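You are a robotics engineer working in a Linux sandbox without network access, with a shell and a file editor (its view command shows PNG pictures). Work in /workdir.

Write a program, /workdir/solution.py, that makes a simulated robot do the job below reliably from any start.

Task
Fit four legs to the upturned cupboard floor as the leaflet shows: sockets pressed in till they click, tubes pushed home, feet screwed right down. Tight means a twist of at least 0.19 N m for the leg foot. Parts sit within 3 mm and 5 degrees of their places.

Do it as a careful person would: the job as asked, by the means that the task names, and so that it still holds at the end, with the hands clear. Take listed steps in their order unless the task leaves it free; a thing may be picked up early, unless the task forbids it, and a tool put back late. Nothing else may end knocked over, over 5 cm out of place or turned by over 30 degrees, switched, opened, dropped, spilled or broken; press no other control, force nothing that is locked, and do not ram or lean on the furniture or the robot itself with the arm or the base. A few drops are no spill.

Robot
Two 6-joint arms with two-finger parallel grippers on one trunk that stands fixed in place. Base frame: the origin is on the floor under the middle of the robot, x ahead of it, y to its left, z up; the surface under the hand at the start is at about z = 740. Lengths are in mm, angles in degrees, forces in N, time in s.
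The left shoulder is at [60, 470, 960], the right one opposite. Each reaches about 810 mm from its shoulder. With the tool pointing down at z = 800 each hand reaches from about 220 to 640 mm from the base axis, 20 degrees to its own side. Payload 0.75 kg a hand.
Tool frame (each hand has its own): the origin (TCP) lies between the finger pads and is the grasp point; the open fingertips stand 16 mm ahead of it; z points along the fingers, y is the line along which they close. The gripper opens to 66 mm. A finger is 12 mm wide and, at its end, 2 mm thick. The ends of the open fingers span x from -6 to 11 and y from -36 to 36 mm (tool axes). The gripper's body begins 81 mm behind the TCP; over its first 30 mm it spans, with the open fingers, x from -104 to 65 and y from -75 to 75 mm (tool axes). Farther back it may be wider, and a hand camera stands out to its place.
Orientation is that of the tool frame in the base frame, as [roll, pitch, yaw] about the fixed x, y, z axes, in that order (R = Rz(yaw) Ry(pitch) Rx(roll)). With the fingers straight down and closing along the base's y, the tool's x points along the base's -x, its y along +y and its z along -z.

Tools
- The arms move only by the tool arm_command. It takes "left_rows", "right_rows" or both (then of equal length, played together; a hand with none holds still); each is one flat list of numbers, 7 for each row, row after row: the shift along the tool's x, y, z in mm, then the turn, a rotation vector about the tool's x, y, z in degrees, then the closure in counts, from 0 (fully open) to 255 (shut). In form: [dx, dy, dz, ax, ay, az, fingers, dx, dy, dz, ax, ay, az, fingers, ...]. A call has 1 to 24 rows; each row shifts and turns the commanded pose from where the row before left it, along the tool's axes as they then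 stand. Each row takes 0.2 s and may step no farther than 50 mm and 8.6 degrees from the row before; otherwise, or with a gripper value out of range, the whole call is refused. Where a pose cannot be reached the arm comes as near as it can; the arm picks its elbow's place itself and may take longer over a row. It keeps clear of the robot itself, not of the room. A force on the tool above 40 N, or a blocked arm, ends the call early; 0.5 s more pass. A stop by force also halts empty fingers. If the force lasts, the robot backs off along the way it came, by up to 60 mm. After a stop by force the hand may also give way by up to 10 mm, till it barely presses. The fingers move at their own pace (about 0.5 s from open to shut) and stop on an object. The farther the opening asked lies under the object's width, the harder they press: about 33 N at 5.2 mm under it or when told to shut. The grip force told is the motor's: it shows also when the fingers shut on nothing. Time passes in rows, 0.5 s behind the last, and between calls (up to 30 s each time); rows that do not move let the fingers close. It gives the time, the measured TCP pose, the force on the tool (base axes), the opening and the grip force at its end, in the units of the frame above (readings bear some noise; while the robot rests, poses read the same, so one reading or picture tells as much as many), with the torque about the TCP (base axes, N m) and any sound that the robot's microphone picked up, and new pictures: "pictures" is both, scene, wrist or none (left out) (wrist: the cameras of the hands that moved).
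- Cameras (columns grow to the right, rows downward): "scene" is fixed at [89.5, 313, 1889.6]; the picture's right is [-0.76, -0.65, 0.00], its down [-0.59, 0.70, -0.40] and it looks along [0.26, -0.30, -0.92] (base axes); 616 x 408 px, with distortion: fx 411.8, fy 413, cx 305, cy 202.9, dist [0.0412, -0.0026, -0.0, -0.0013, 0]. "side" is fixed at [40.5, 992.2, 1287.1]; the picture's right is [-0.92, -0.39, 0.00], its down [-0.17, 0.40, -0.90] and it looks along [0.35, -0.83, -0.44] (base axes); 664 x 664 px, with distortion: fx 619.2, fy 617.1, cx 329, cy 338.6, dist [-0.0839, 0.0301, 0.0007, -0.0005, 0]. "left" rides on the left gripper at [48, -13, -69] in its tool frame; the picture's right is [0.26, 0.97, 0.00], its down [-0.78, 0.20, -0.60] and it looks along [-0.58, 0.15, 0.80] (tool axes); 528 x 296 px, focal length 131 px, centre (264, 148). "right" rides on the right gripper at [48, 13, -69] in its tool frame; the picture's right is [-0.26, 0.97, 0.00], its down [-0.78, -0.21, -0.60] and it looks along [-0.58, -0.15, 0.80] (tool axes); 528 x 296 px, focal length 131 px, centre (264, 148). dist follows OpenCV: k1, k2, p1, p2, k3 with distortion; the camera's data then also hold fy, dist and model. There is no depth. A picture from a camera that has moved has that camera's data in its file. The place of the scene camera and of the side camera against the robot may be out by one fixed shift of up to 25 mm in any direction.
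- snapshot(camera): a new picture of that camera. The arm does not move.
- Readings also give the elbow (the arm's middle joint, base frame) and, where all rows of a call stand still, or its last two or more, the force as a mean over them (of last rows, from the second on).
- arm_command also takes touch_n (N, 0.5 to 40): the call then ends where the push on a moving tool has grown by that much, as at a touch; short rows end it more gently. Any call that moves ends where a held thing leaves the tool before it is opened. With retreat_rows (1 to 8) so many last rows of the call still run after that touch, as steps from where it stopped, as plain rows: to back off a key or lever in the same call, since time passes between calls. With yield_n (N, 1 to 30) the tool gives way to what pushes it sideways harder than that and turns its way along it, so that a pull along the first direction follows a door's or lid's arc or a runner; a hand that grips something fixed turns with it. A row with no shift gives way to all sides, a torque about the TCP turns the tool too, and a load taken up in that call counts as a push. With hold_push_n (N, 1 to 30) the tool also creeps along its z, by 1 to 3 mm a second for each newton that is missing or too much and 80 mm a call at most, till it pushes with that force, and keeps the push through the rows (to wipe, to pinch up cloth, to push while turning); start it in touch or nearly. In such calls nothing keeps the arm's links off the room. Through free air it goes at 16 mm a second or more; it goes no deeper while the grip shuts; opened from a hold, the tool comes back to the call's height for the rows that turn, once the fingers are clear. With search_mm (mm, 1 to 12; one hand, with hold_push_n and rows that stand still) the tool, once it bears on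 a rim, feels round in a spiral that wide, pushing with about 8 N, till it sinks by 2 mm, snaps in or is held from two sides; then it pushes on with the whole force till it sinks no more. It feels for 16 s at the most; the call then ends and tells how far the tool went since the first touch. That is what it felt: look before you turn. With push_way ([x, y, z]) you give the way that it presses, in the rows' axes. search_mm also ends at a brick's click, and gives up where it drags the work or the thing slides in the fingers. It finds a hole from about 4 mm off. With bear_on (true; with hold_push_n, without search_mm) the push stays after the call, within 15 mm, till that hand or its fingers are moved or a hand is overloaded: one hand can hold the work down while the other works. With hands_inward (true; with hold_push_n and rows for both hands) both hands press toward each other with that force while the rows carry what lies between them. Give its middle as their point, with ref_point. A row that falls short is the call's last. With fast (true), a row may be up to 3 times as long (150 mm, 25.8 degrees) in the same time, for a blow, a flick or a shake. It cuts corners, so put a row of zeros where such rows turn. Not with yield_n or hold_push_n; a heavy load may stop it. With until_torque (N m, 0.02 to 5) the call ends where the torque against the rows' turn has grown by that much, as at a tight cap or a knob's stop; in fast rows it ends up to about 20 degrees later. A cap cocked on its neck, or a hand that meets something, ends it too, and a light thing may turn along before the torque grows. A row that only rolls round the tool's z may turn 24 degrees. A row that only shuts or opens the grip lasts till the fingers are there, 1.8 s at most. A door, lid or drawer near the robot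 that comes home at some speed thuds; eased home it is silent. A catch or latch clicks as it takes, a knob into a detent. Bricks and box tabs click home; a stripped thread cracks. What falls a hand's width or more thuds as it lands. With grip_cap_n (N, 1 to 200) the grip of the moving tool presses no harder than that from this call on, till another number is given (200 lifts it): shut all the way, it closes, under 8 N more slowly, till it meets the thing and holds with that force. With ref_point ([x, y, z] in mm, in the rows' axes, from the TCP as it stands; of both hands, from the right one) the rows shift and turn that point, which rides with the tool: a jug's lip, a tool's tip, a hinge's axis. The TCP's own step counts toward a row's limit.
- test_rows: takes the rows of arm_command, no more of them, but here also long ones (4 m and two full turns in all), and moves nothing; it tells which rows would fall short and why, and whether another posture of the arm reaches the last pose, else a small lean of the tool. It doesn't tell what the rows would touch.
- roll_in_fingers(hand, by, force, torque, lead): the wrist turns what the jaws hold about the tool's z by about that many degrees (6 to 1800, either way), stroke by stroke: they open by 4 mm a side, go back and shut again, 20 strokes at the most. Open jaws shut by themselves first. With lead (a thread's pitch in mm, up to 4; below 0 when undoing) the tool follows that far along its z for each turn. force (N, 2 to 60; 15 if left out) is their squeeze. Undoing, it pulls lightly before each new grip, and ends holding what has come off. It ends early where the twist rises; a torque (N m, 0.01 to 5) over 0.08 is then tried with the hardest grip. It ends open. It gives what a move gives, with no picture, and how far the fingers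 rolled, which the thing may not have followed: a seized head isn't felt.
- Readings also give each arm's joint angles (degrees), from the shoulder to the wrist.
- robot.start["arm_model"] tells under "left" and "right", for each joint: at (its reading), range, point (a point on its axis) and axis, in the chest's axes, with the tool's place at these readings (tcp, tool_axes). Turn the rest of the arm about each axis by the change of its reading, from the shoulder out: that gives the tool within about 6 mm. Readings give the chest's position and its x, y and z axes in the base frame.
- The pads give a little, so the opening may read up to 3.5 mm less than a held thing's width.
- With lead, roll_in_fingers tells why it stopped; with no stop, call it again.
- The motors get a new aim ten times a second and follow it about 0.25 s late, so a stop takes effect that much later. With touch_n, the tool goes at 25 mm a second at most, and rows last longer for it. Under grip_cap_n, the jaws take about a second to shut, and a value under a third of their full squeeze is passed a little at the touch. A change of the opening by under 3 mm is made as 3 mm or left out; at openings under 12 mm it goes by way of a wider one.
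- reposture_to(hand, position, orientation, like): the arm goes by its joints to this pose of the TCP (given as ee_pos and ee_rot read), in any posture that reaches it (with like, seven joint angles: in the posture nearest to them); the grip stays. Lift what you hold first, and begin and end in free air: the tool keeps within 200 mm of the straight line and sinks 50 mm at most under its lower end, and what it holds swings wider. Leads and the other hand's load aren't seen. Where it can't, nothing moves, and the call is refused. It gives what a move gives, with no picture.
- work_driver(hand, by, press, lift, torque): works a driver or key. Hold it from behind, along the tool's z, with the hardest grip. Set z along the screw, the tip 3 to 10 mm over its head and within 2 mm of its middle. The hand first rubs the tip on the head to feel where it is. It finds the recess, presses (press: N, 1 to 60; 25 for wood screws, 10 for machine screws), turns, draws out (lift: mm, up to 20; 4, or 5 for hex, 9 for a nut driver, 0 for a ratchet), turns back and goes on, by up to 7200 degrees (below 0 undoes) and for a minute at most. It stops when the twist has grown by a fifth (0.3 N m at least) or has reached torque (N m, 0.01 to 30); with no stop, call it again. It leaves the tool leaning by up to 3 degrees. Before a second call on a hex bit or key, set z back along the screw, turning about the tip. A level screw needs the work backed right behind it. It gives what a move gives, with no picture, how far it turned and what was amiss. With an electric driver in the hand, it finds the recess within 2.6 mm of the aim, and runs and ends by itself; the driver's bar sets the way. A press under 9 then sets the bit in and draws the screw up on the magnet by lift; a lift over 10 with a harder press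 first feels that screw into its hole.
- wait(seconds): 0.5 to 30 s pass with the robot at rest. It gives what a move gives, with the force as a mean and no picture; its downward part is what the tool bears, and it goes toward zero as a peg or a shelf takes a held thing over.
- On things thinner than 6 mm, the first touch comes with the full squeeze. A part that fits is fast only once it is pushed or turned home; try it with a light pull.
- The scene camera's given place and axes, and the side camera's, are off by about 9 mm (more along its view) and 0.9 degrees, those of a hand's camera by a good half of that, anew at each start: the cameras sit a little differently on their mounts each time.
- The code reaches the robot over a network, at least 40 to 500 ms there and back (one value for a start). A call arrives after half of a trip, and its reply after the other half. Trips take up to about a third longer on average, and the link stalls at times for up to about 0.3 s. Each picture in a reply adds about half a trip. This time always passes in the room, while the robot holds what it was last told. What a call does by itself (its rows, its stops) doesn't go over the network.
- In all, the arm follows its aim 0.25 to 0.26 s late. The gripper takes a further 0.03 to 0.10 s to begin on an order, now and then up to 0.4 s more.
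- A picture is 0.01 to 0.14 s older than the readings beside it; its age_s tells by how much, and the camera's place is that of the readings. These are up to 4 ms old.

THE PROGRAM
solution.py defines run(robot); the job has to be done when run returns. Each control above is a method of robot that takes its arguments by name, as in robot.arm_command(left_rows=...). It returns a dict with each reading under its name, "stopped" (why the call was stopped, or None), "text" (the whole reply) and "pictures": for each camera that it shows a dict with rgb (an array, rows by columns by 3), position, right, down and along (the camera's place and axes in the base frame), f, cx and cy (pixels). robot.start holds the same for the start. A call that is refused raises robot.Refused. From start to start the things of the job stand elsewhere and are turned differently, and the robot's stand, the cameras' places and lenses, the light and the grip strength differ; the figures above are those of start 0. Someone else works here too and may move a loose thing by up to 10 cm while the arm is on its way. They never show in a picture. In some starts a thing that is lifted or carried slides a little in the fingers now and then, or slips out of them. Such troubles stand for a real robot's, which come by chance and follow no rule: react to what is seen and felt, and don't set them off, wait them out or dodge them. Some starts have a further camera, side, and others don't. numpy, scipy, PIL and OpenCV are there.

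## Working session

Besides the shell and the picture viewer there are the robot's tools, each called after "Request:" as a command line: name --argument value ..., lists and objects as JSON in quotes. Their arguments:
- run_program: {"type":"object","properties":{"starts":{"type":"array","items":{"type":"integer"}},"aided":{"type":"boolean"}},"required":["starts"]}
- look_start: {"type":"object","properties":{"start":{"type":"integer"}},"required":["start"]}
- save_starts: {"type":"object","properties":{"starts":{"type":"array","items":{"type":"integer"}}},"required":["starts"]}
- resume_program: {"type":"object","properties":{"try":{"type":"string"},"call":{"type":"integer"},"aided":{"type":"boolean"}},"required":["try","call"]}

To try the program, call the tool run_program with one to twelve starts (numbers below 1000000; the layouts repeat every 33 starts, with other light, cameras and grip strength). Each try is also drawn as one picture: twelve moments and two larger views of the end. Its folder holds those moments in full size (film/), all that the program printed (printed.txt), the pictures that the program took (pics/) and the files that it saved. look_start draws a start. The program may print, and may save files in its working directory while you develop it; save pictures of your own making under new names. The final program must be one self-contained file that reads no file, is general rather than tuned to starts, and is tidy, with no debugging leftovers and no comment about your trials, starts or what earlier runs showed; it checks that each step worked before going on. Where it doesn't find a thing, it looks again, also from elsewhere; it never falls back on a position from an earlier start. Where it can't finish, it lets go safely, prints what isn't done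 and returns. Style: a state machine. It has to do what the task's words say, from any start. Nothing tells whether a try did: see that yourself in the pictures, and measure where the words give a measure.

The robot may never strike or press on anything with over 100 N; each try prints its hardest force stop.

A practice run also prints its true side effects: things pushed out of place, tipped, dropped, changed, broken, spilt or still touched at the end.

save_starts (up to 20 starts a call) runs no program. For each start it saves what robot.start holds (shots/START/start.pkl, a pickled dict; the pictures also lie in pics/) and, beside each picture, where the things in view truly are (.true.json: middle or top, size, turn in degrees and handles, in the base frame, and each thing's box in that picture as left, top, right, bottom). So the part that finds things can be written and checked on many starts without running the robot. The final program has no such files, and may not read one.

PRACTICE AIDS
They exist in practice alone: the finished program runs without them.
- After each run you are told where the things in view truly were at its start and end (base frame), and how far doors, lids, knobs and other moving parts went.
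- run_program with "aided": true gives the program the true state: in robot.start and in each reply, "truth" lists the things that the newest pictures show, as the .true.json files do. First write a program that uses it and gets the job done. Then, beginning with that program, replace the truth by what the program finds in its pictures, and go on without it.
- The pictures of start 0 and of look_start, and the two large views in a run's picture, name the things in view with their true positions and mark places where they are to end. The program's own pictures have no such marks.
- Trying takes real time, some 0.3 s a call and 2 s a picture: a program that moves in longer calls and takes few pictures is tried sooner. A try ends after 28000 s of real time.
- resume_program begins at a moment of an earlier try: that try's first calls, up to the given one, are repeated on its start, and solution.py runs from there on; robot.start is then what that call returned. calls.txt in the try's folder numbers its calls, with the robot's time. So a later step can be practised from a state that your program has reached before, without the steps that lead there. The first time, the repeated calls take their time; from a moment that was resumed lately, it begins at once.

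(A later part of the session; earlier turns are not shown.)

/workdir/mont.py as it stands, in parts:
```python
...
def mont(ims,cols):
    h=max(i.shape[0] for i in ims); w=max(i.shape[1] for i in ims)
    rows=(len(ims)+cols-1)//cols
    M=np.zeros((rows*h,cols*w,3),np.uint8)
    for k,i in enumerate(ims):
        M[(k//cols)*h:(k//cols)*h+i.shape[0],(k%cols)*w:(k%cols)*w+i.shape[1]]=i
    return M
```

View /workdir/v/sc0.png

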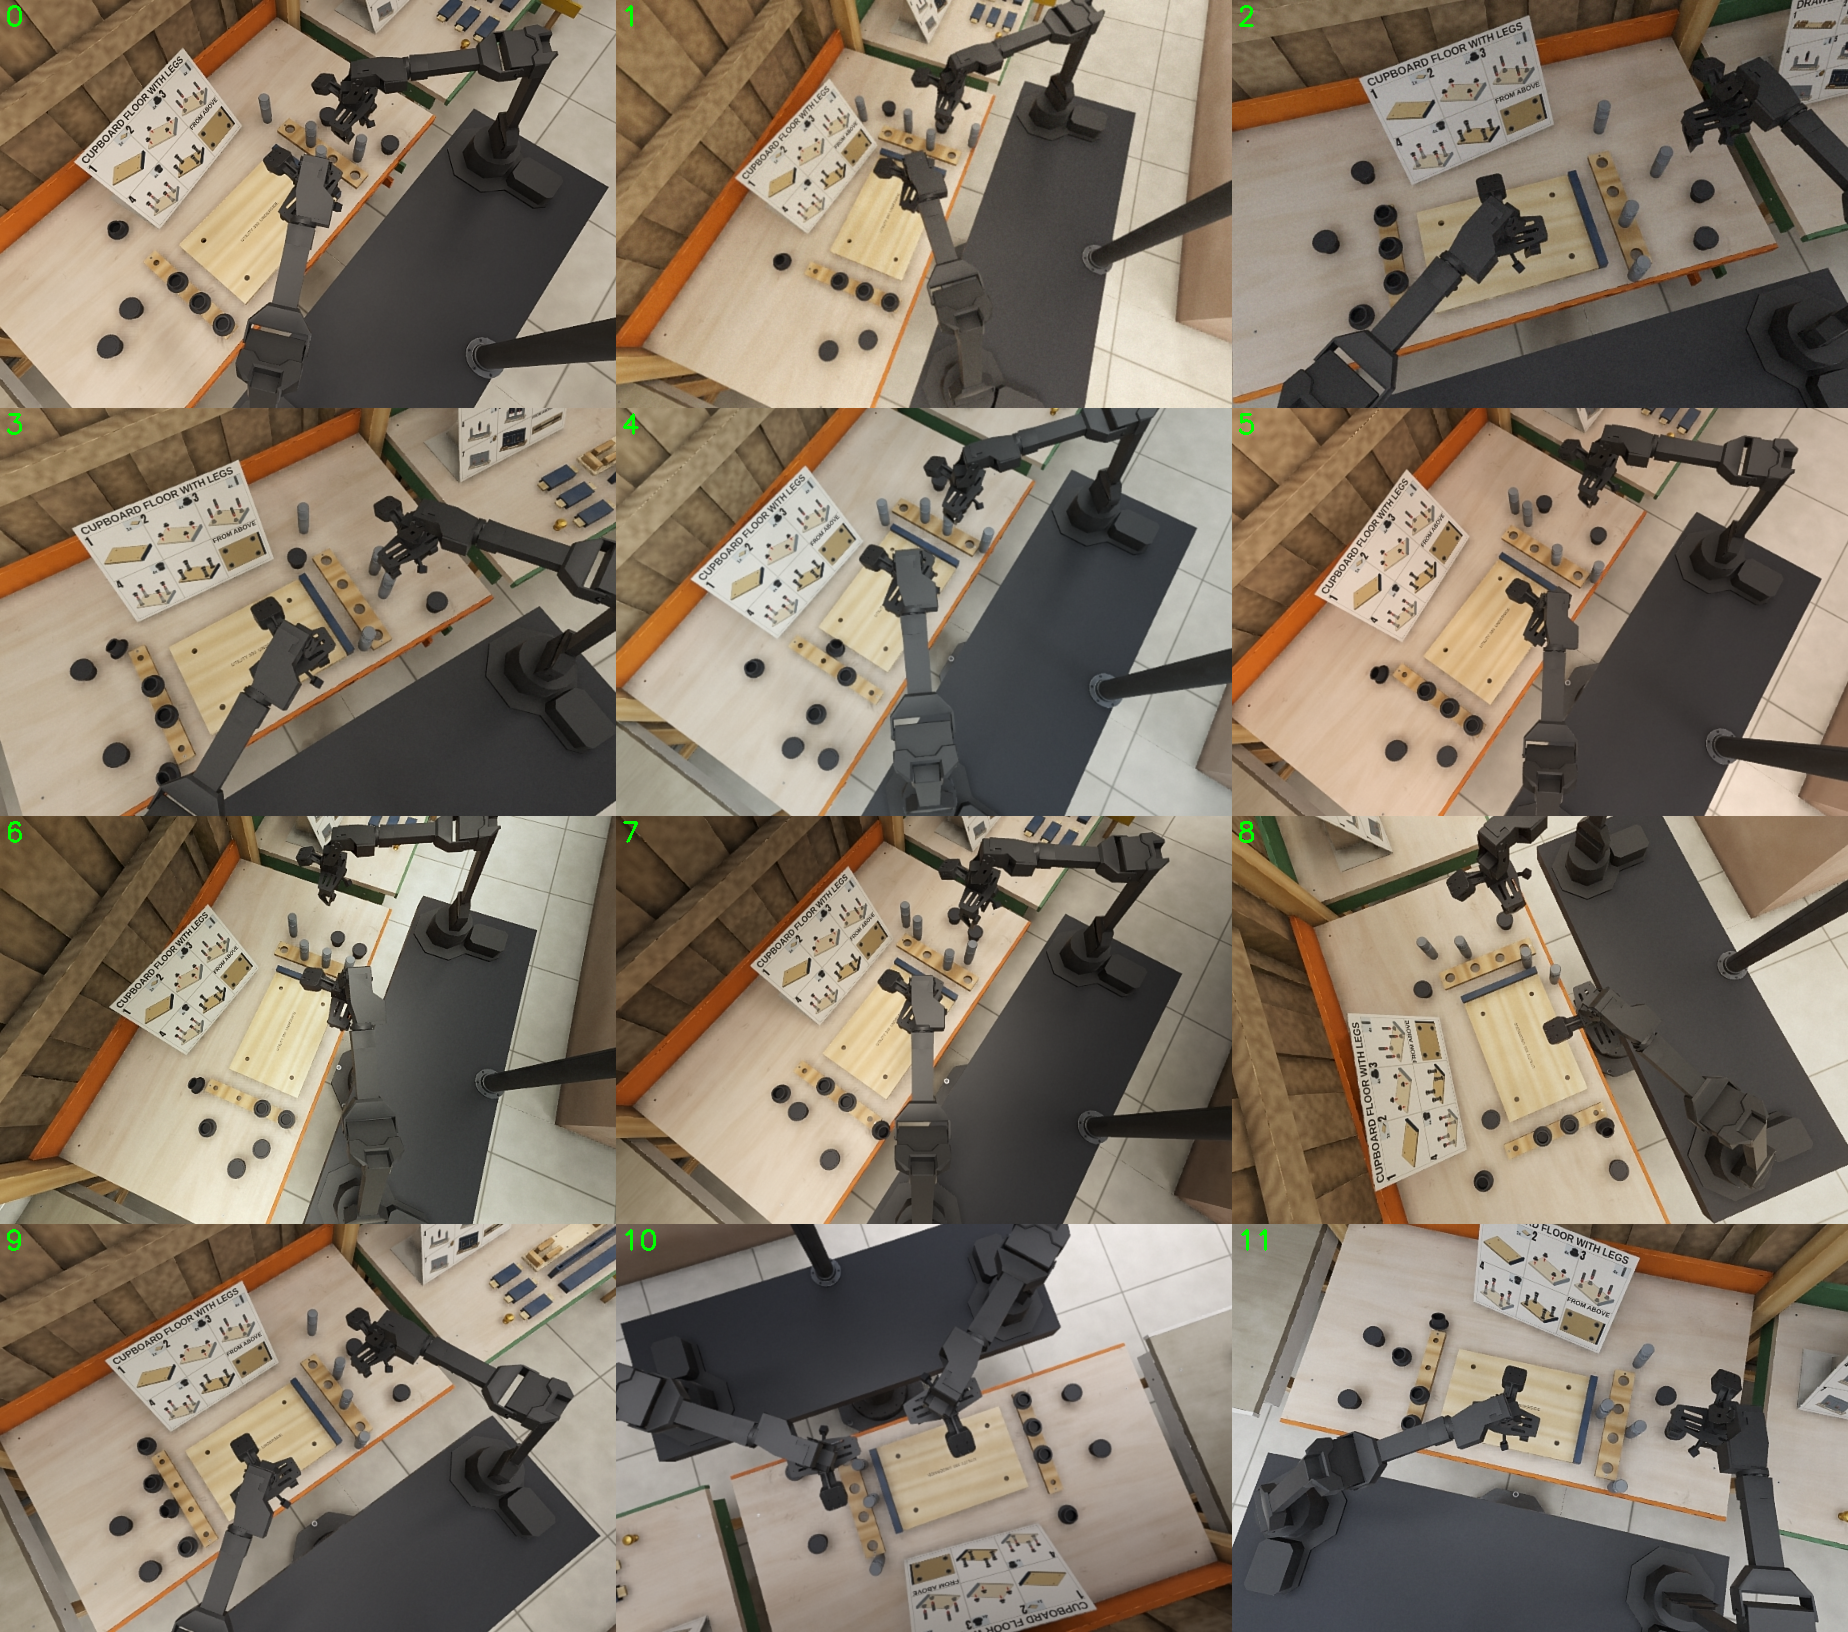

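View /workdir/v/a.png

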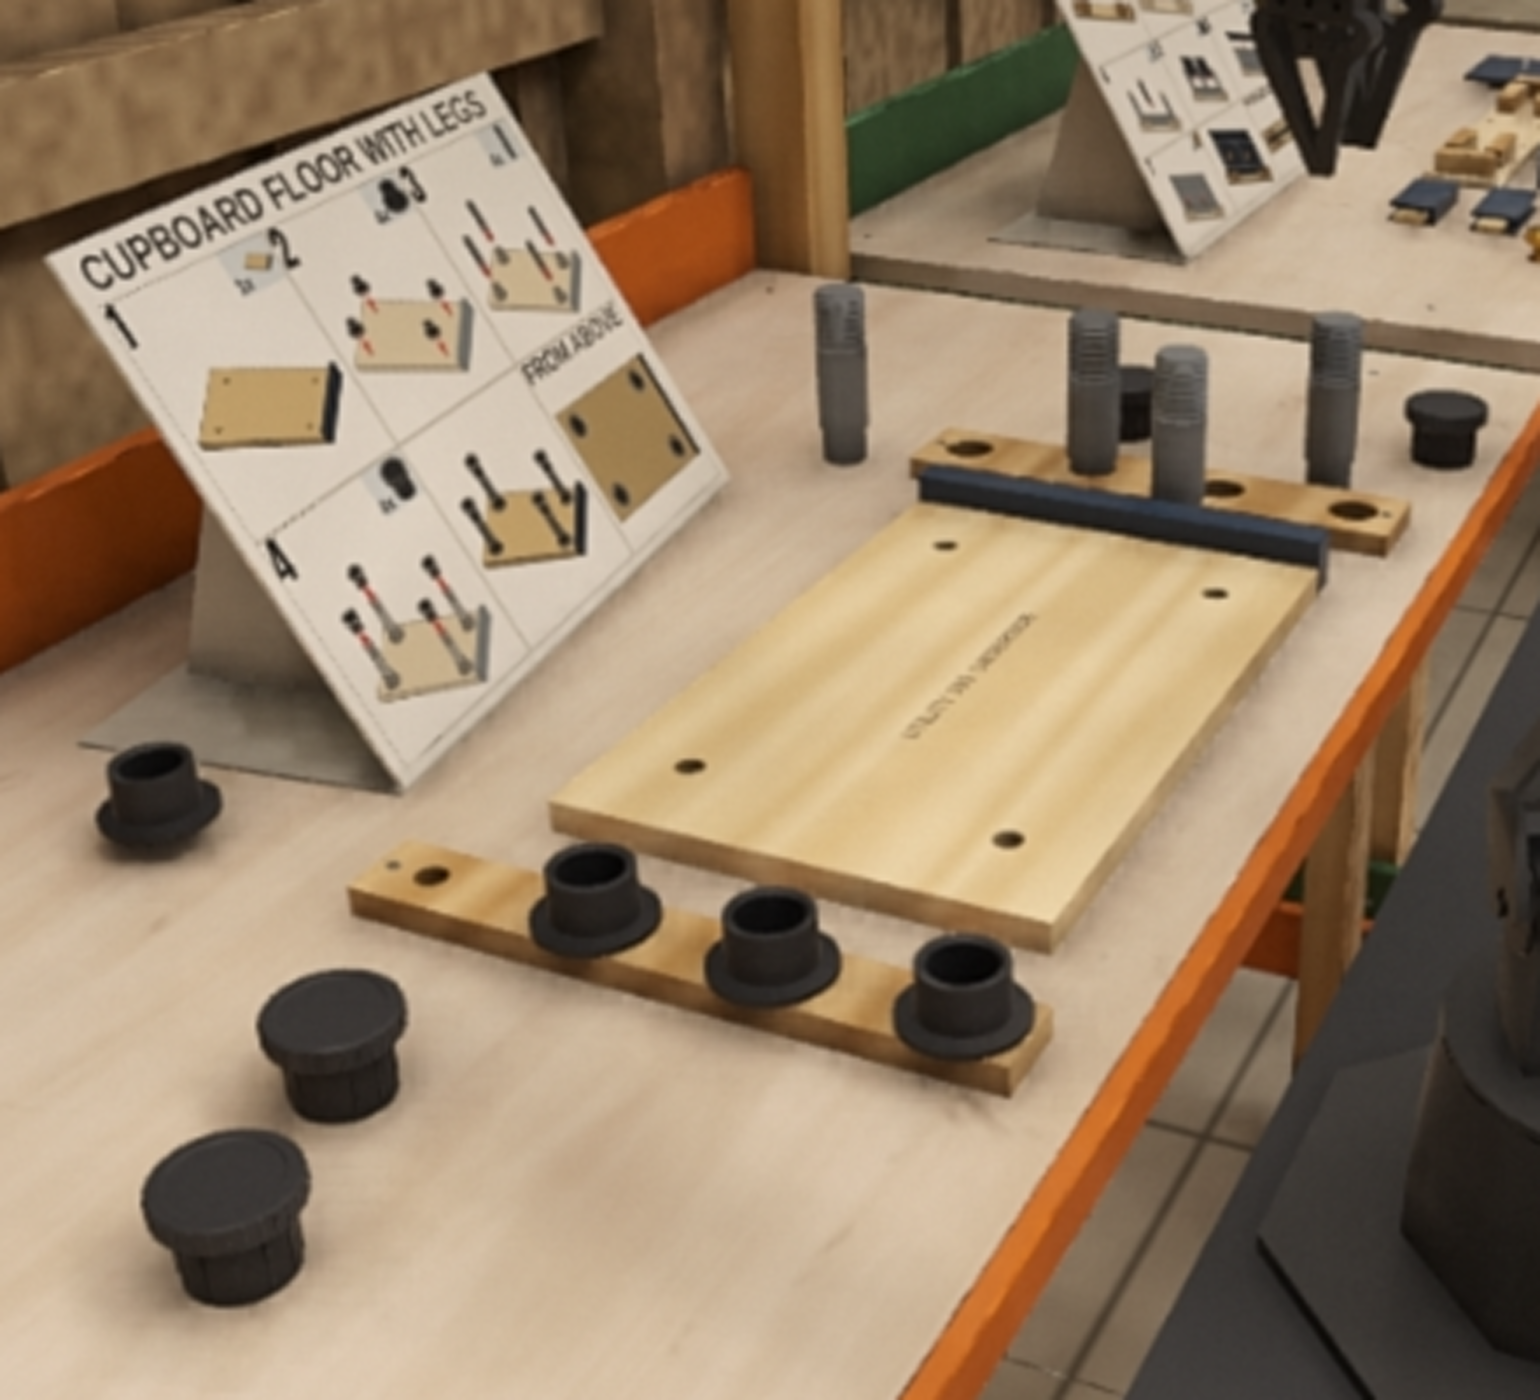

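View /workdir/v/sc1.png

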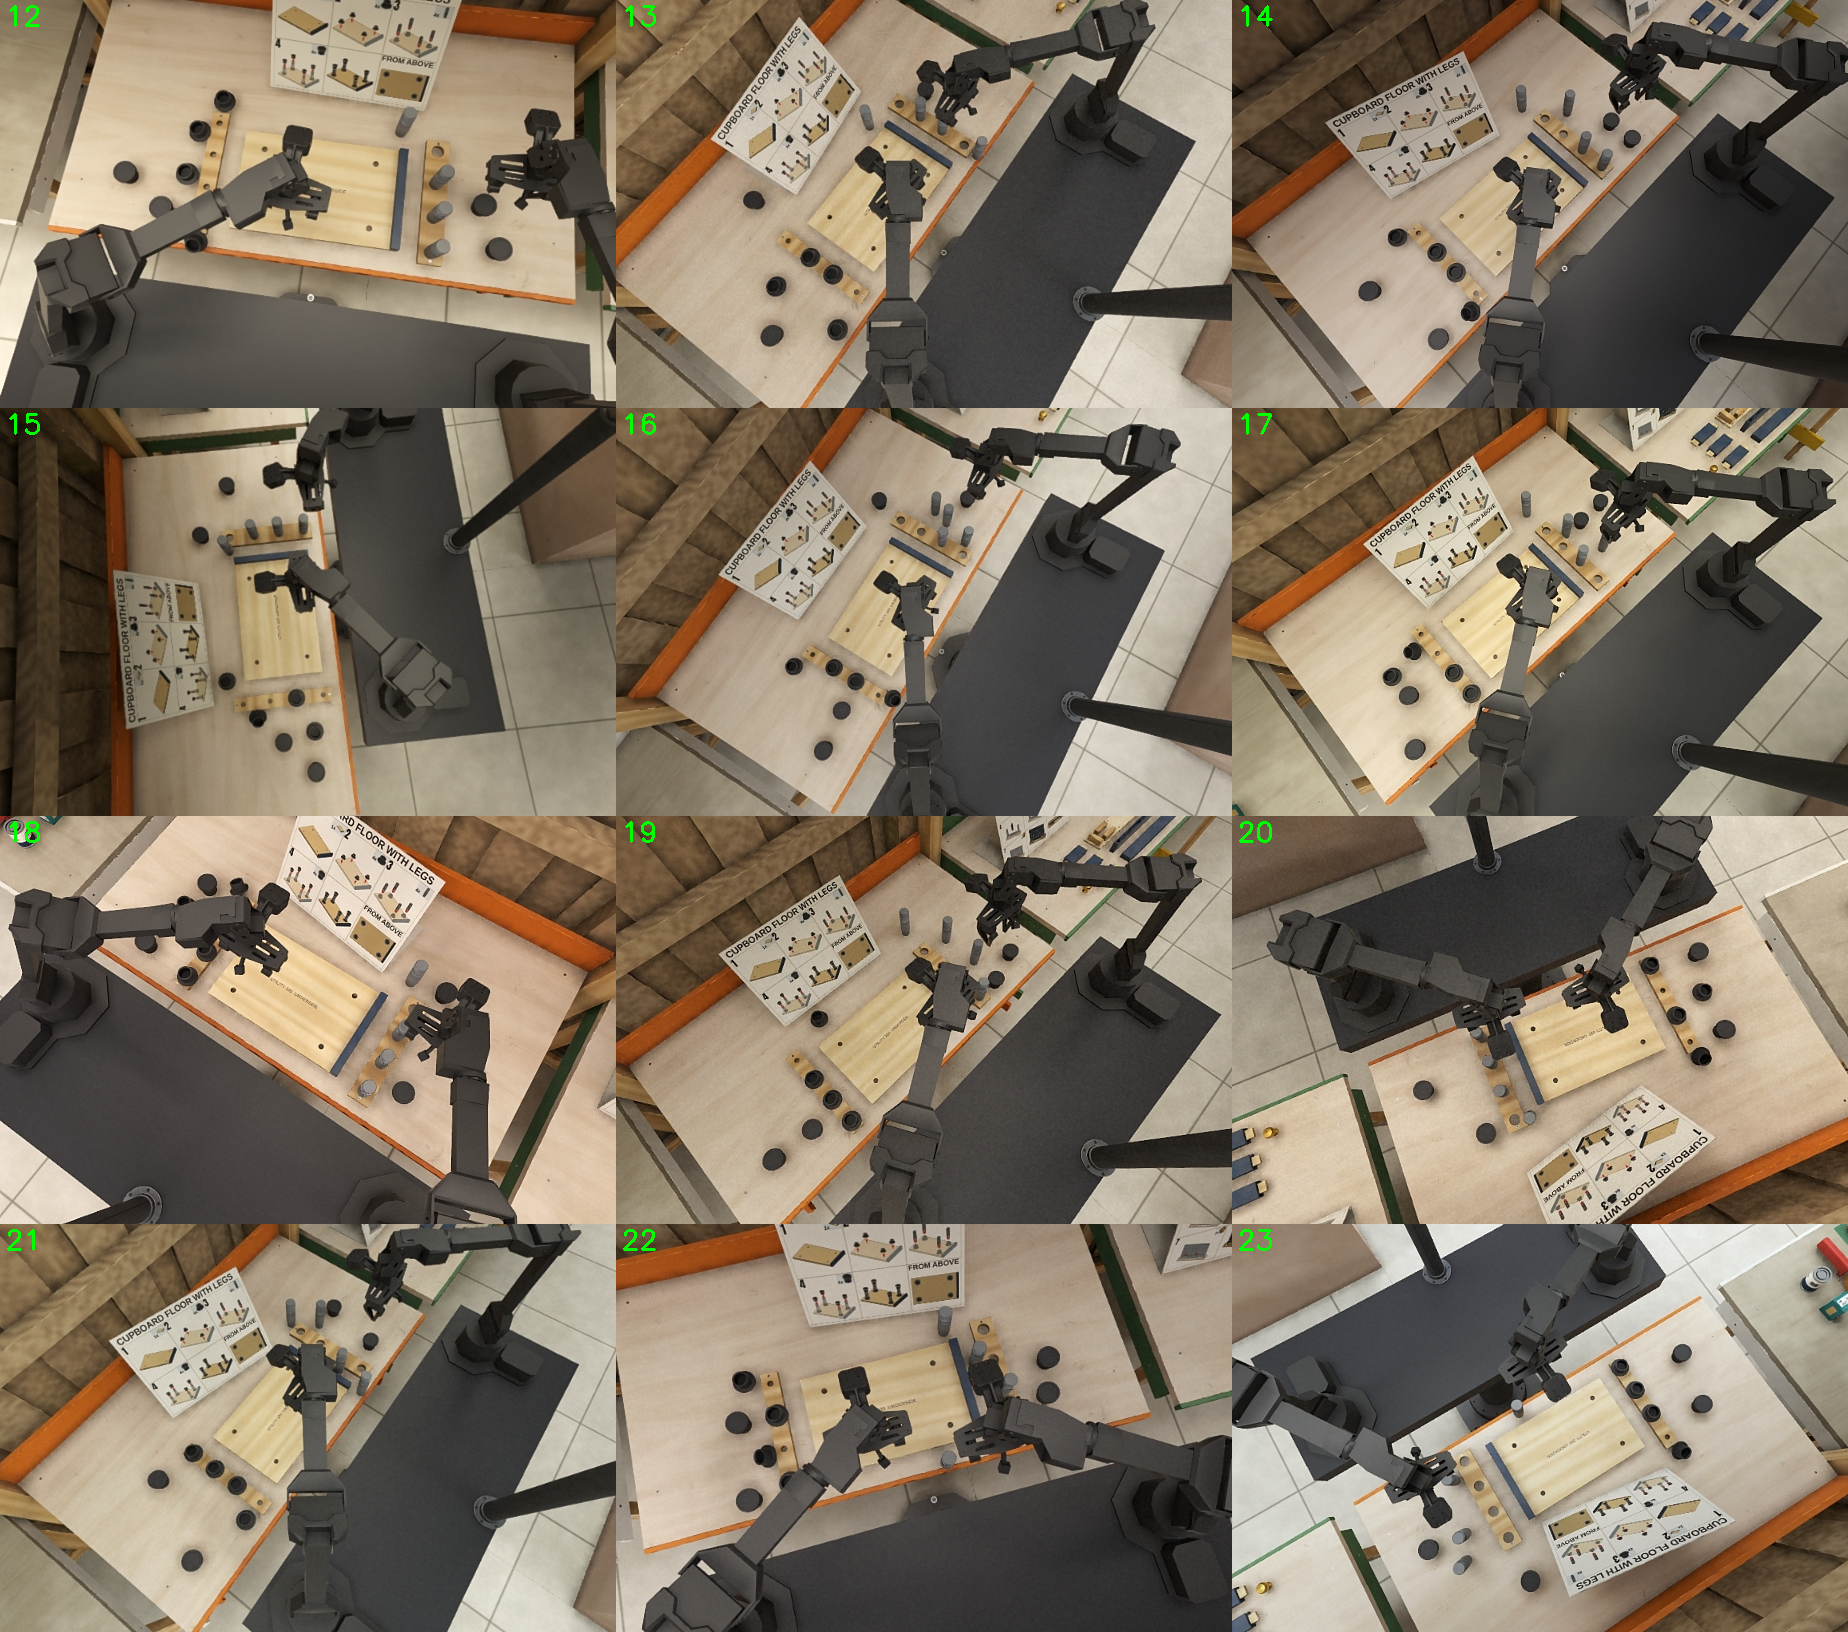

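```bash
cd /workdir; cat > tr.py <<'E'
import json,glob,pickle
def truth(s):
    T={}
    for f in glob.glob(f'/workdir/shots/{s}/pics/*.true.json'):
        for t in json.load(open(f))['things']:
            T[(t['name'],tuple(t['centre']))]=t
    return [T[k] for k in sorted(T)]
def start(s): return pickle.load(open(f'/workdir/shots/{s}/start.pkl','rb'))
E
python3 -c "
from tr import *
for s in range(33):
    T=truth(s); d=start(s)
    o=f'{s}: '
    for n in ['cupboard floor panel','leg socket','leg tube','leg foot']:
        o+=' | '+n.split()[-1][:4]+' '
        for t in T:
            if t['name']==n:
                o+='(%d,%d,%d'%tuple(t['centre'])+(f' t{t[\"tilt\"]}' if t['tilt'] else '')+(f' y{t[\"yaw\"]:.0f} {t[\"size\"]}' if n[0]=='c' else '')+')'
    print(o, set(t['name'] for t in T)-{'cupboard floor panel','leg socket','leg tube','leg foot'} or '')
print(set((t['name'],tuple(t['size'])) for s in range(33) for t in truth(s)))
"
```

```text
0:  | pane (460,59,758 y-90 [422.0, 260.0, 36.0]) | sock (337,345,763)(425,345,763)(513,345,763)(758,349,760) | tube (370,-288,800)(438,-185,800)(513,-230,800)(687,-216,800) | foot (315,-378,760)(520,565,760)(531,-339,760)(551,469,760) 
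1:  | pane (460,59,758 y-90 [422.0, 260.0, 36.0]) | sock (337,345,763)(425,345,763)(513,345,763)(716,357,760) | tube (283,-311,800)(425,-230,800)(534,-279,800)(721,-264,800) | foot (352,467,760)(416,-336,760)(446,534,760)(640,-332,760) {'leaflet'}
2:  | pane (460,59,758 y-90 [422.0, 260.0, 36.0]) | sock (368,433,760)(425,345,763)(513,345,763)(601,345,763) | tube (291,-207,800)(425,-230,800)(539,-361,800)(707,-259,800) | foot (327,-402,760)(447,-445,760)(566,489,760)(733,380,760) 
3:  | pane (460,59,758 y-90 [422.0, 260.0, 36.0]) | sock (296,395,761 t29)(425,345,763)(513,345,763)(654,386,761 t29) | tube (331,-185,800)(431,-317,800)(506,-335,800)(731,-230,800) | foot (330,-419,760)(399,481,760)(638,480,760)(645,-157,760) 
4:  | pane (460,59,758 y-90 [422.0, 260.0, 36.0]) | sock (425,345,763)(437,479,760)(504,294,761 t30)(672,471,760) | tube (291,-245,800)(425,-230,800)(513,-230,800)(628,-154,800) | foot (332,551,760)(432,579,760)(434,-340,760)(548,-380,760) 
5:  | pane (510,59,758 y-90 [422.0, 260.0, 36.0]) | sock (387,345,763)(475,345,763)(563,345,763)(711,384,761 t29) | tube (337,-255,800)(475,-230,800)(640,-303,800)(705,-318,800) | foot (396,450,760)(406,-387,760)(525,518,760)(627,-386,760) 
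6:  | pane (460,59,758 y-90 [422.0, 260.0, 36.0]) | sock (337,345,763)(425,345,763)(565,467,760)(663,360,761 t30) | tube (337,-230,800)(425,-230,800)(513,-230,800)(597,-315,800) | foot (324,-330,760)(373,454,760)(421,-348,760)(421,533,760) 
7:  | pane (460,59,758 y-90 [422.0, 260.0, 36.0]) | sock (287,352,761 t30)(425,345,763)(513,345,763)(613,440,760) | tube (378,-299,800)(425,-230,800)(587,-277,800)(655,-298,800) | foot (362,497,760)(413,-400,760)(515,-422,760)(529,449,760) {'leaflet'}
8:  | pane (460,-41,758 y-90 [422.0, 260.0, 36.0]) | sock (329,294,761 t29)(425,245,763)(513,245,763)(722,293,760) | tube (287,-193,800)(348,-277,800)(520,-389,800)(627,-430,800) | foot (344,412,760)(361,-439,760)(636,139,760)(693,-320,760) 
9:  | pane (510,9,758 y-90 [422.0, 260.0, 36.0]) | sock (388,356,760)(511,345,761 t30)(607,349,760)(721,309,760) | tube (343,-243,800)(475,-280,800)(574,-326,800)(758,-352,800) | foot (391,468,760)(398,-454,760)(549,479,760)(618,-427,760) 
10:  | pane (460,159,758 y-90 [422.0, 260.0, 36.0]) | sock (337,445,763)(425,445,763)(513,445,763)(704,451,760) | tube (290,-133,800)(365,-84,800)(472,-84,800)(646,-122,800) | foot (319,-278,760)(365,592,760)(541,-275,760)(551,610,760) 
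11:  | pane (460,9,758 y-90 [422.0, 260.0, 36.0]) | sock (337,295,763)(425,295,763)(528,379,760)(657,300,761 t30) | tube (287,-306,800)(451,-328,800)(489,-234,800)(666,-313,800) | foot (367,481,760)(481,-447,760)(567,470,760)(576,-405,760) 
12:  | pane (460,9,758 y-90 [422.0, 260.0, 36.0]) | sock (282,294,760 t34)(452,351,760)(571,341,761 t6)(665,293,760) | tube (337,-280,800)(425,-280,800)(513,-280,800)(647,-183,800) | foot (353,391,760)(366,-437,760)(430,499,760)(469,-397,760) 
13:  | pane (460,59,758 y-90 [422.0, 260.0, 36.0]) | sock (317,458,760)(425,345,763)(513,345,763)(540,467,760) | tube (283,-228,800)(425,-230,800)(513,-230,800)(638,-108,800) | foot (443,-405,760)(455,571,760)(553,-317,760)(765,308,760) 
14:  | pane (460,59,758 y-90 [422.0, 260.0, 36.0]) | sock (310,391,761 t30)(425,345,763)(513,345,763)(637,399,760) | tube (337,-230,800)(425,-230,800)(565,-307,800)(692,-206,800) | foot (319,500,760)(329,-376,760)(424,-377,760)(563,553,760) 
15:  | pane (410,159,758 y-90 [422.0, 260.0, 36.0]) | sock (327,556,760)(375,445,763)(507,495,761 t29)(598,365,760) | tube (287,-130,800)(375,-130,800)(463,-130,800)(557,-85,800) | foot (337,673,760)(429,574,760)(541,-320,760)(647,-145,760) 
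16:  | pane (460,9,758 y-90 [422.0, 260.0, 36.0]) | sock (287,279,761 t29)(425,295,763)(513,295,763)(632,360,760) | tube (353,-326,800)(425,-280,800)(452,-362,800)(510,-379,800) | foot (394,523,760)(411,393,760)(428,-475,760)(705,-300,760) 
17:  | pane (460,59,758 y-90 [422.0, 260.0, 36.0]) | sock (337,345,763)(425,345,763)(551,495,760)(570,399,761 t30) | tube (413,-333,800)(425,-230,800)(544,-275,800)(709,-230,800) | foot (325,566,760)(462,488,760)(540,-348,760)(545,-456,760) 
18:  | pane (410,9,758 y-90 [422.0, 260.0, 36.0]) | sock (287,295,763)(375,295,763)(460,435,760)(594,342,761 t30) | tube (287,-280,800)(375,-280,800)(463,-280,800)(622,-234,800) | foot (303,451,760)(336,-364,760)(549,420,760)(633,-330,760) {'leaflet'}
19:  | pane (460,109,758 y-90 [422.0, 260.0, 36.0]) | sock (337,395,763)(425,395,763)(513,395,763)(663,257,760) | tube (337,-180,800)(447,-280,800)(584,-278,800)(716,-198,800) | foot (337,-265,760)(374,-388,760)(396,488,760)(409,610,760) 
20:  | pane (410,59,758 y-90 [422.0, 260.0, 36.0]) | sock (287,345,763)(428,453,760)(463,345,763)(603,351,761 t30) | tube (287,-230,800)(375,-230,800)(463,-230,800)(560,-183,800) | foot (309,497,760)(366,-442,760)(552,-317,760)(558,449,760) {'leaflet'}
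21:  | pane (460,59,758 y-90 [422.0, 260.0, 36.0]) | sock (339,408,760)(425,345,763)(513,345,763)(601,345,763) | tube (291,-155,800)(400,-184,800)(567,-301,800)(654,-243,800) | foot (369,-336,760)(387,577,760)(558,-381,760)(624,469,760) 
22:  | pane (460,59,758 y-90 [422.0, 260.0, 36.0]) | sock (337,345,763)(417,390,761 t30)(513,345,763)(623,409,760) | tube (285,-41,800)(425,-230,800)(521,-183,800)(628,-128,800) | foot (321,446,760)(388,-334,760)(476,-364,760)(515,438,760) 
23:  | pane (460,59,758 y-90 [422.0, 260.0, 36.0]) | sock (337,345,763)(425,345,763)(513,345,763)(659,355,761 t29) | tube (292,-10,800)(372,-284,800)(525,-333,800)(593,-368,800) | foot (403,533,760)(506,-441,760)(572,491,760)(735,-234,760) 
24:  | pane (460,-41,758 y-90 [422.0, 260.0, 36.0]) | sock (337,245,763)(425,245,763)(513,245,763)(739,209,760) | tube (287,-255,800)(449,-285,800)(513,-330,800)(625,-454,800) | foot (387,-525,760)(453,384,760)(495,-462,760)(547,356,760) {'leaflet'}
25:  | pane (410,9,758 y-90 [422.0, 260.0, 36.0]) | sock (287,295,763)(375,295,763)(464,395,760)(641,332,760) | tube (287,-280,800)(375,-280,800)(463,-280,800)(591,-104,800) | foot (318,417,760)(376,-407,760)(429,484,760)(538,-385,760) 
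26:  | pane (510,159,758 y-90 [422.0, 260.0, 36.0]) | sock (359,489,761 t29)(471,492,761 t6)(563,445,763)(721,438,760) | tube (346,-27,800)(475,-130,800)(518,-179,800)(659,-284,800) | foot (408,-215,760)(446,610,760)(497,-312,760)(634,545,760) 
27:  | pane (460,59,758 y-90 [422.0, 260.0, 36.0]) | sock (337,345,763)(425,345,763)(513,345,763)(752,314,760) | tube (294,-164,800)(469,-390,800)(555,-328,800)(674,-302,800) | foot (421,-316,760)(529,508,760)(649,-115,760)(657,477,760) 
28:  | pane (410,9,758 y-90 [422.0, 260.0, 36.0]) | sock (287,295,763)(375,295,763)(463,295,763)(619,315,760) | tube (307,-409,800)(397,-359,800)(463,-280,800)(573,-129,800) | foot (333,397,760)(469,459,760)(507,-377,760)(611,-372,760) 
29:  | pane (460,-41,758 y-90 [422.0, 260.0, 36.0]) | sock (331,291,761 t30)(425,245,763)(513,341,760)(688,313,760) | tube (291,-211,800)(425,-330,800)(513,-330,800)(658,-292,800) | foot (407,-534,760)(407,397,760)(591,293,760)(704,-381,760) 
30:  | pane (510,59,758 y-90 [422.0, 260.0, 36.0]) | sock (389,406,760)(475,345,763)(599,394,761 t6)(699,388,761 t30) | tube (342,-70,800)(475,-230,800)(524,-284,800)(715,-268,800) | foot (375,513,760)(443,-344,760)(516,534,760)(629,-361,760) 
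31:  | pane (460,9,758 y-90 [422.0, 260.0, 36.0]) | sock (337,295,763)(425,295,763)(513,295,763)(722,324,760) | tube (294,-177,800)(425,-280,800)(513,-280,800)(560,-366,800) | foot (325,-385,760)(417,437,760)(470,-374,760)(524,466,760) 
32:  | pane (460,59,758 y-90 [422.0, 260.0, 36.0]) | sock (326,389,761 t29)(418,395,761 t30)(511,395,761 t29)(667,377,760) | tube (285,-156,800)(425,-230,800)(569,-276,800)(637,-116,800) | foot (330,-345,760)(358,575,760)(514,-415,760)(517,548,760) 
{('cupboard floor panel', (422.0, 260.0, 36.0)), ('leg foot', (56.0, 56.0, 41.0)), ('leg socket', (58.0, 58.0, 41.0)), ('leg tube', (34.0, 34.0, 120.0)), ('leaflet', (420.0, 193.0, 265.0))}
```

```bash
cd /workdir; cat > geo.py <<'E'
import numpy as np, cv2
from scipy.spatial.transform import Rotation as Ro
def camR(p):
    R=np.array([p['right'],p['down'],p['along']],float).T
    u,_,v=np.linalg.svd(R); return u@v
def K(p): return np.array([[p['f'],0,p['cx']],[0,p.get('fy',p['f']),p['cy']],[0,0,1.]])
def proj(p,X):
    Xc=(np.atleast_2d(X)-p['position'])@camR(p)
    return cv2.projectPoints(Xc.reshape(-1,1,3),np.zeros(3),np.zeros(3),K(p),np.array(p.get('dist',np.zeros(5)),float))[0].reshape(-1,2)
def ortho(p,z,x0=200,x1=850,y0=-600,y1=720,s=1.):
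    xs=np.arange(x1,x0,-1/s); ys=np.arange(y1,y0,-1/s)
    Y,X=np.meshgrid(ys,xs)
    P=np.stack([X,Y,np.full_like(X,z)],-1).reshape(-1,3)
    uv=proj(p,P).reshape(X.shape+(2,)).astype(np.float32)
    return cv2.remap(p['rgb'],uv[...,0],uv[...,1],cv2.INTER_CUBIC)[...,::-1].copy()
E
python3 -c "
from tr import *; from geo import *; from mont import *
np.set_printoptions(precision=1,suppress=True,linewidth=200)
for s in range(0,33,2):
    d=start(s); o=str(s)+' '+str(list(d['pictures']))
    for h in ['left','right']:
        m=d['arm_model'][h]; P=np.array(m['point'])
        o+=' %s %.1f %.1f %.1f'%(np.array(d[h+'_ee_pos']),np.linalg.norm(P[3]-P[1]),np.linalg.norm(P[5]-P[3]),np.linalg.norm(m['tcp']-P[5]))+' f%.1f'%d['pictures'][h]['f']
    print(o, d['chest position'])
ims=[]
for s in [6,23]:
    d=start(s); i=ortho(d['pictures']['scene'],758)
    for x in range(200,850,50): cv2.line(i,(0,850-x),(12,850-x),(0,0,255),1); cv2.putText(i,str(x),(14,854-x),0,0.4,(0,0,255))
    for y in range(-600,720,50): cv2.line(i,(720-y,0),(720-y,12),(0,0,255),1); cv2.putText(i,str(y),(710-y,24),0,0.4,(0,0,255))
    ims.append(i)
cv2.imwrite('v/a.png',mont(ims,1))
"
```

```text
0 ['scene', 'right', 'left', 'side'] [ 284.3   51.7 1063.8] 305.8 300.0 199.7 f131.4 [ 359.9 -211.   994.7] 305.8 300.1 199.7 f131.4 [-0.1, -0.1, 960.0]
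2 ['scene', 'right', 'left', 'side'] [ 342.7   85.  1002.4] 305.8 300.1 199.7 f131.4 [ 459.3 -369.2 1027.1] 305.8 300.1 199.7 f131.4 [0.1, 0.2, 960.1]
4 ['scene', 'right', 'left', 'side'] [ 333.6  118.  1044.4] 305.8 300.0 199.7 f131.4 [ 371.9 -189.5  979.7] 305.8 299.9 199.7 f131.4 [-0.1, 0.1, 960.0]
6 ['scene', 'right', 'left', 'side'] [ 286.5   42.3 1078.9] 305.9 299.9 199.7 f131.4 [ 467.5 -356.6  989.3] 305.8 300.0 199.7 f131.4 [-0.1, 0.0, 959.9]
8 ['scene', 'right', 'left', 'side'] [ 288.7   14.9 1045.8] 305.8 300.0 199.8 f131.4 [ 360.2 -335.3 1076.2] 305.9 300.0 199.7 f131.4 [-0.1, 0.1, 960.0]
10 ['scene', 'right', 'left', 'side'] [ 316.2  159.6 1082.2] 305.8 299.9 199.7 f131.4 [ 335.8 -106.6 1003.7] 305.8 299.9 199.7 f131.4 [0.3, -0.0, 960.0]
12 ['scene', 'right', 'left', 'side'] [ 347.2   62.6 1010.2] 305.9 300.0 199.7 f131.4 [ 439.1 -362.9  994.4] 305.9 300.0 199.7 f131.4 [0.1, 0.2, 960.0]
14 ['scene', 'right', 'left', 'side'] [341.9  86.1 988.7] 305.9 299.9 199.7 f131.4 [ 361.7 -270.8 1068.7] 305.8 300.1 199.7 f131.4 [-0.1, -0.1, 960.0]
16 ['scene', 'right', 'left', 'side'] [351.7  19.4 973.6] 305.9 300.0 199.8 f131.4 [ 372.7 -404.8  984. ] 305.9 300.1 199.7 f131.4 [-0.1, 0.0, 959.9]
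18 ['scene', 'right', 'left', 'side'] [ 346.5   68.5 1032.8] 305.8 300.0 199.8 f131.4 [ 407.4 -335.6  980.5] 305.9 299.9 199.7 f131.4 [-0.0, 0.0, 960.2]
20 ['scene', 'right', 'left', 'side'] [345.1  73.1 982.5] 305.8 300.0 199.8 f131.4 [ 314.1 -160.9 1035.7] 305.9 299.9 199.7 f131.4 [0.1, -0.0, 960.1]
22 ['scene', 'right', 'left', 'side'] [ 336.4  108.  1001.6] 305.8 300.0 199.8 f131.4 [ 268.6 -106.1 1061.7] 305.9 300.0 199.7 f131.4 [0.1, 0.1, 960.0]
24 ['scene', 'right', 'left', 'side'] [352.4  -0.2 948.8] 305.9 300.0 199.8 f131.4 [ 297.8 -379.9 1018.4] 305.9 300.0 199.7 f131.4 [-0.2, -0.0, 960.0]
26 ['scene', 'right', 'left', 'side'] [ 307.2  176.8 1072.3] 305.9 300.0 199.7 f131.4 [ 276.2  -83.9 1053.6] 305.8 300.1 199.8 f131.4 [-0.1, -0.1, 960.0]
28 ['scene', 'right', 'left', 'side'] [ 280.8   68.  1063.8] 305.9 300.0 199.8 f131.4 [ 361.4 -320.   987.9] 305.8 300.0 199.8 f131.4 [0.0, 0.1, 960.1]
30 ['scene', 'right', 'left', 'side'] [338.6 100.1 976.3] 305.8 300.0 199.8 f131.4 [ 364.3 -203.7 1028.7] 305.8 299.9 199.7 f131.4 [-0.1, 0.0, 959.9]
32 ['scene', 'right', 'left', 'side'] [328.6 130.9 995.6] 305.8 300.0 199.7 f131.4 [ 363.9 -204.8 1017.2] 305.9 300.0 199.7 f131.4 [0.0, -0.0, 960.1]
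```

View /workdir/v/a.png

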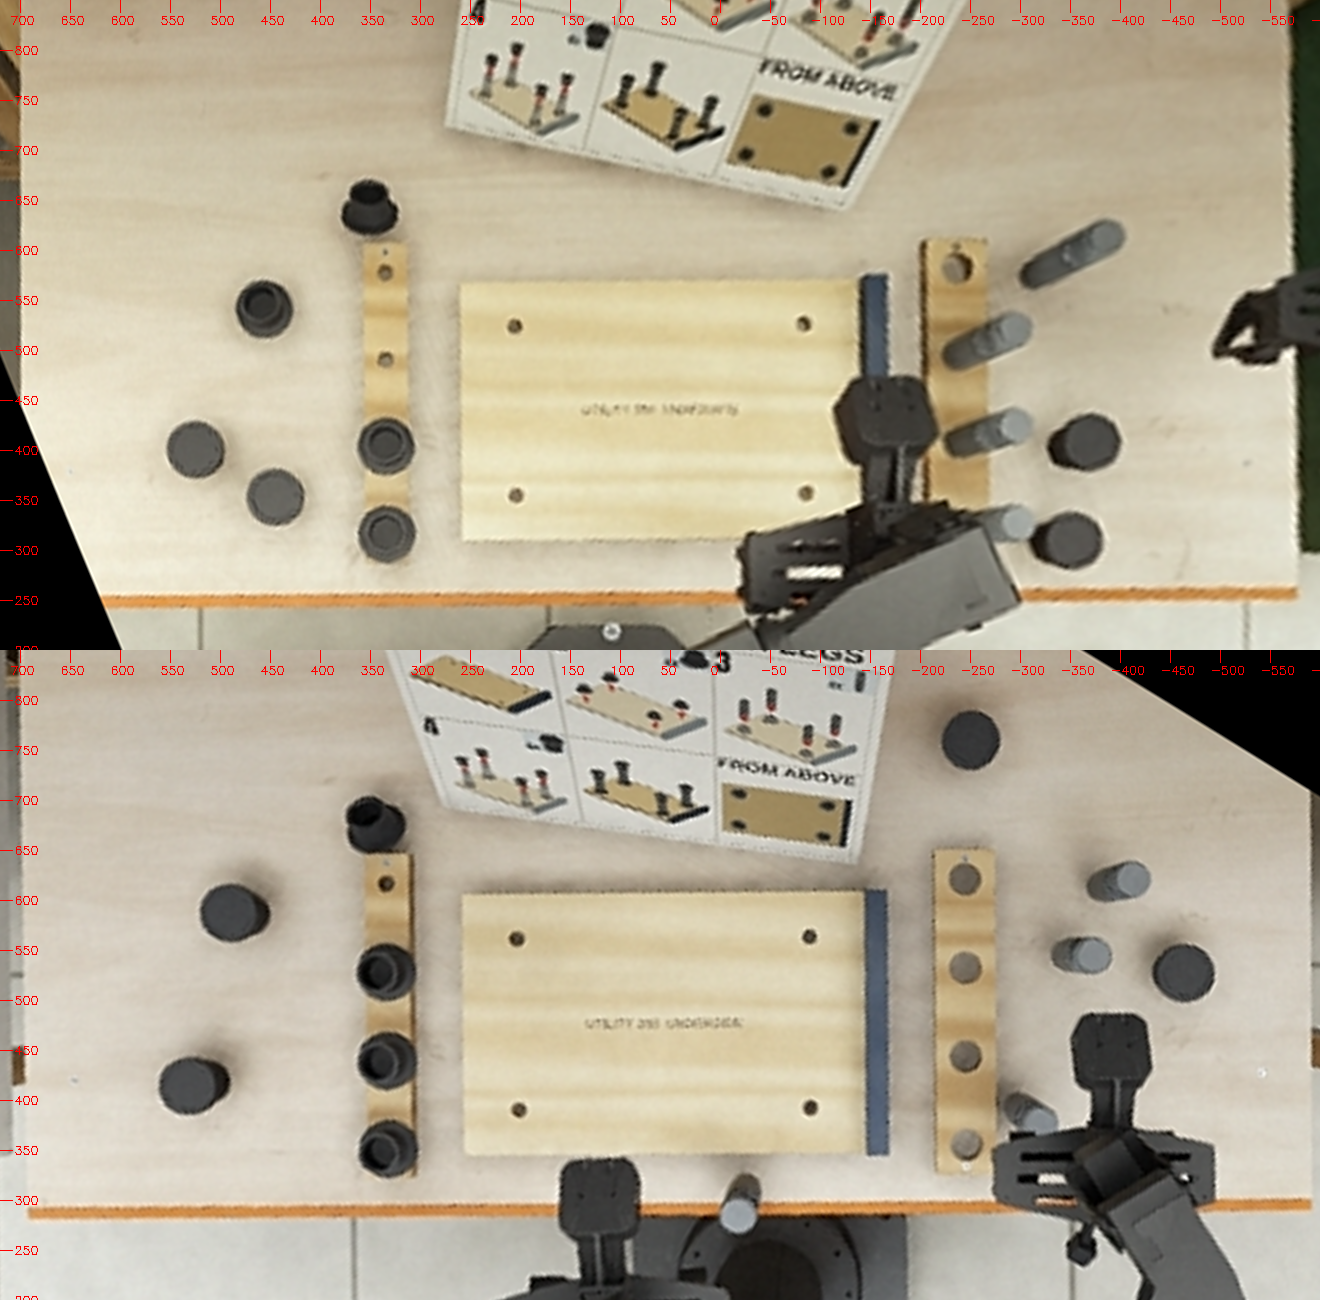

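```bash
cd /workdir; cat > solution.py <<'E'
import numpy as np, pickle, time, os
from scipy.spatial.transform import Rotation as Ro
np.set_printoptions(precision=1,suppress=True,linewidth=200)
def rot(rpy): return Ro.from_euler('xyz',rpy,degrees=True).as_matrix()
def down(az=0,lean=0):
    return Ro.from_euler('z',az,degrees=True).as_matrix()@Ro.from_euler('y',-lean,degrees=True).as_matrix()@np.diag([-1.,1,-1])
LOG=[]
def run(robot):
    print(os.getcwd(), os.listdir('.'), [a for a in dir(robot) if not a.startswith('_')])
    st={'r':robot.start}
    cmd={h:[np.array(robot.start[h+'_ee_pos']),rot(robot.start[h+'_ee_rot'])] for h in ('left','right')}
    def call(h,rows,tag='',**kw):
        t=time.time()
        r=robot.arm_command(**{h+'_rows':[float(x) for x in np.ravel(rows)]},**kw)
        st['r']=r
        LOG.append((h,tag,cmd[h][0].copy(),cmd[h][1].copy(),r))
        e=Ro.from_matrix(rot(r[h+'_ee_rot'])@cmd[h][1].T).as_rotvec(degrees=True)
        print(h,tag,'t',r['time'],'cmd',cmd[h][0],'err',np.array(r[h+'_ee_pos'])-cmd[h][0],e,'F',r[h+'_wrist_force'],r[h+'_moment'],r['stopped'],'%.1fs'%(time.time()-t))
        return r
    def go(h,p,R,g=0,tag='',still=1,**kw):
        p0,R0=cmd[h]; p=np.array(p,float)
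        rv=Ro.from_matrix(R0.T@R).as_rotvec()
        n=int(max(1,np.ceil(np.linalg.norm(p-p0)/30),np.ceil(np.degrees(np.linalg.norm(rv))/8)))
        rows=[]
        for i in range(n):
            Ri=R0@Ro.from_rotvec(rv*i/n).as_matrix()
            rows.append([*(Ri.T@(p-p0)/n),*np.degrees(rv/n),g])
        rows+=[[0]*6+[g]]*still
        cmd[h]=[p,R]
        while len(rows)>24:
            call(h,rows[:24],'part'); rows=rows[24:]
        return call(h,rows,tag,**kw)
    h='left'
    for i in range(3): r=call(h,[[0]*7]*2,'zero')
    print(r['text'])
    go('right',[330,-330,1050],down(0))
    go(h,[380,200,950],down(0),pictures='both')
    for i in range(2): call(h,[[0]*7]*2,'zero')
    for ax in range(3):
        for d in [2,2,2,2,-2,-2,-2,-2]:
            go(h,cmd[h][0]+d*np.eye(3)[ax],cmd[h][1],tag='step')
    for h,sg in (('left',1),('right',-1)):
        ys=[220,120] if sg>0 else [-80,20]
        for p,az,ln in [((380,ys[0],930),0,0),((380,ys[0],930),-45*sg,0),((380,ys[0],930),-90*sg,0),((380,ys[0],930),-135*sg,0),((380,ys[0],930),45*sg,0),
                        ((470,ys[0],930),-45*sg,0),((470,ys[0],930),-45*sg,15),((470,ys[0],930),-45*sg,30),((380,ys[1],860),-45*sg,30),((380,ys[1],860),-45*sg,10),
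                        ((380,ys[1],1000),-45*sg,10),((280,ys[0],1050),-45*sg,0),((280,ys[0],1050),-45*sg,-20),((380,ys[0],930),-45*sg,0)]:
            go(h,p,down(az,ln),tag='cal',pictures='wrist')
        if sg>0:
            go(h,[337,345,930],down(0),tag='above')
            go(h,[337,345,830],down(0),tag='sock',pictures='wrist')
            go(h,[337,345,930],down(0),tag='above')
            go(h,[690,349,880],down(-10,45),tag='sock',pictures='wrist')
            go(h,[720,349,820],down(-10,45),tag='sock',pictures='wrist')
            go(h,[690,349,900],down(-10,45),tag='sock')
            go(h,[500,565,900],down(10,45),tag='foot')
            go(h,[490,560,830],down(10,45),tag='foot',pictures='wrist')
            go(h,[490,560,950],down(10,45),tag='foot')
            go(h,[330,450,1050],down(0,0),tag='park',pictures='both')
        else:
            go(h,[370,-288,950],down(0),tag='tube',pictures='wrist')
            go(h,[370,-288,890],down(0),tag='tube',pictures='wrist')
            go(h,[370,-288,950],down(0),tag='tube')
            go(h,[640,-230,950],down(20,45),tag='tube')
            go(h,[660,-225,890],down(20,45),tag='tube',pictures='wrist')
            go(h,[640,-230,980],down(20,45),tag='tube')
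            go(h,[330,-450,1050],down(0,0),tag='park',pictures='both')
    pickle.dump((robot.start,LOG),open('log.pkl','wb'))
E
```

```text
(no output)
```

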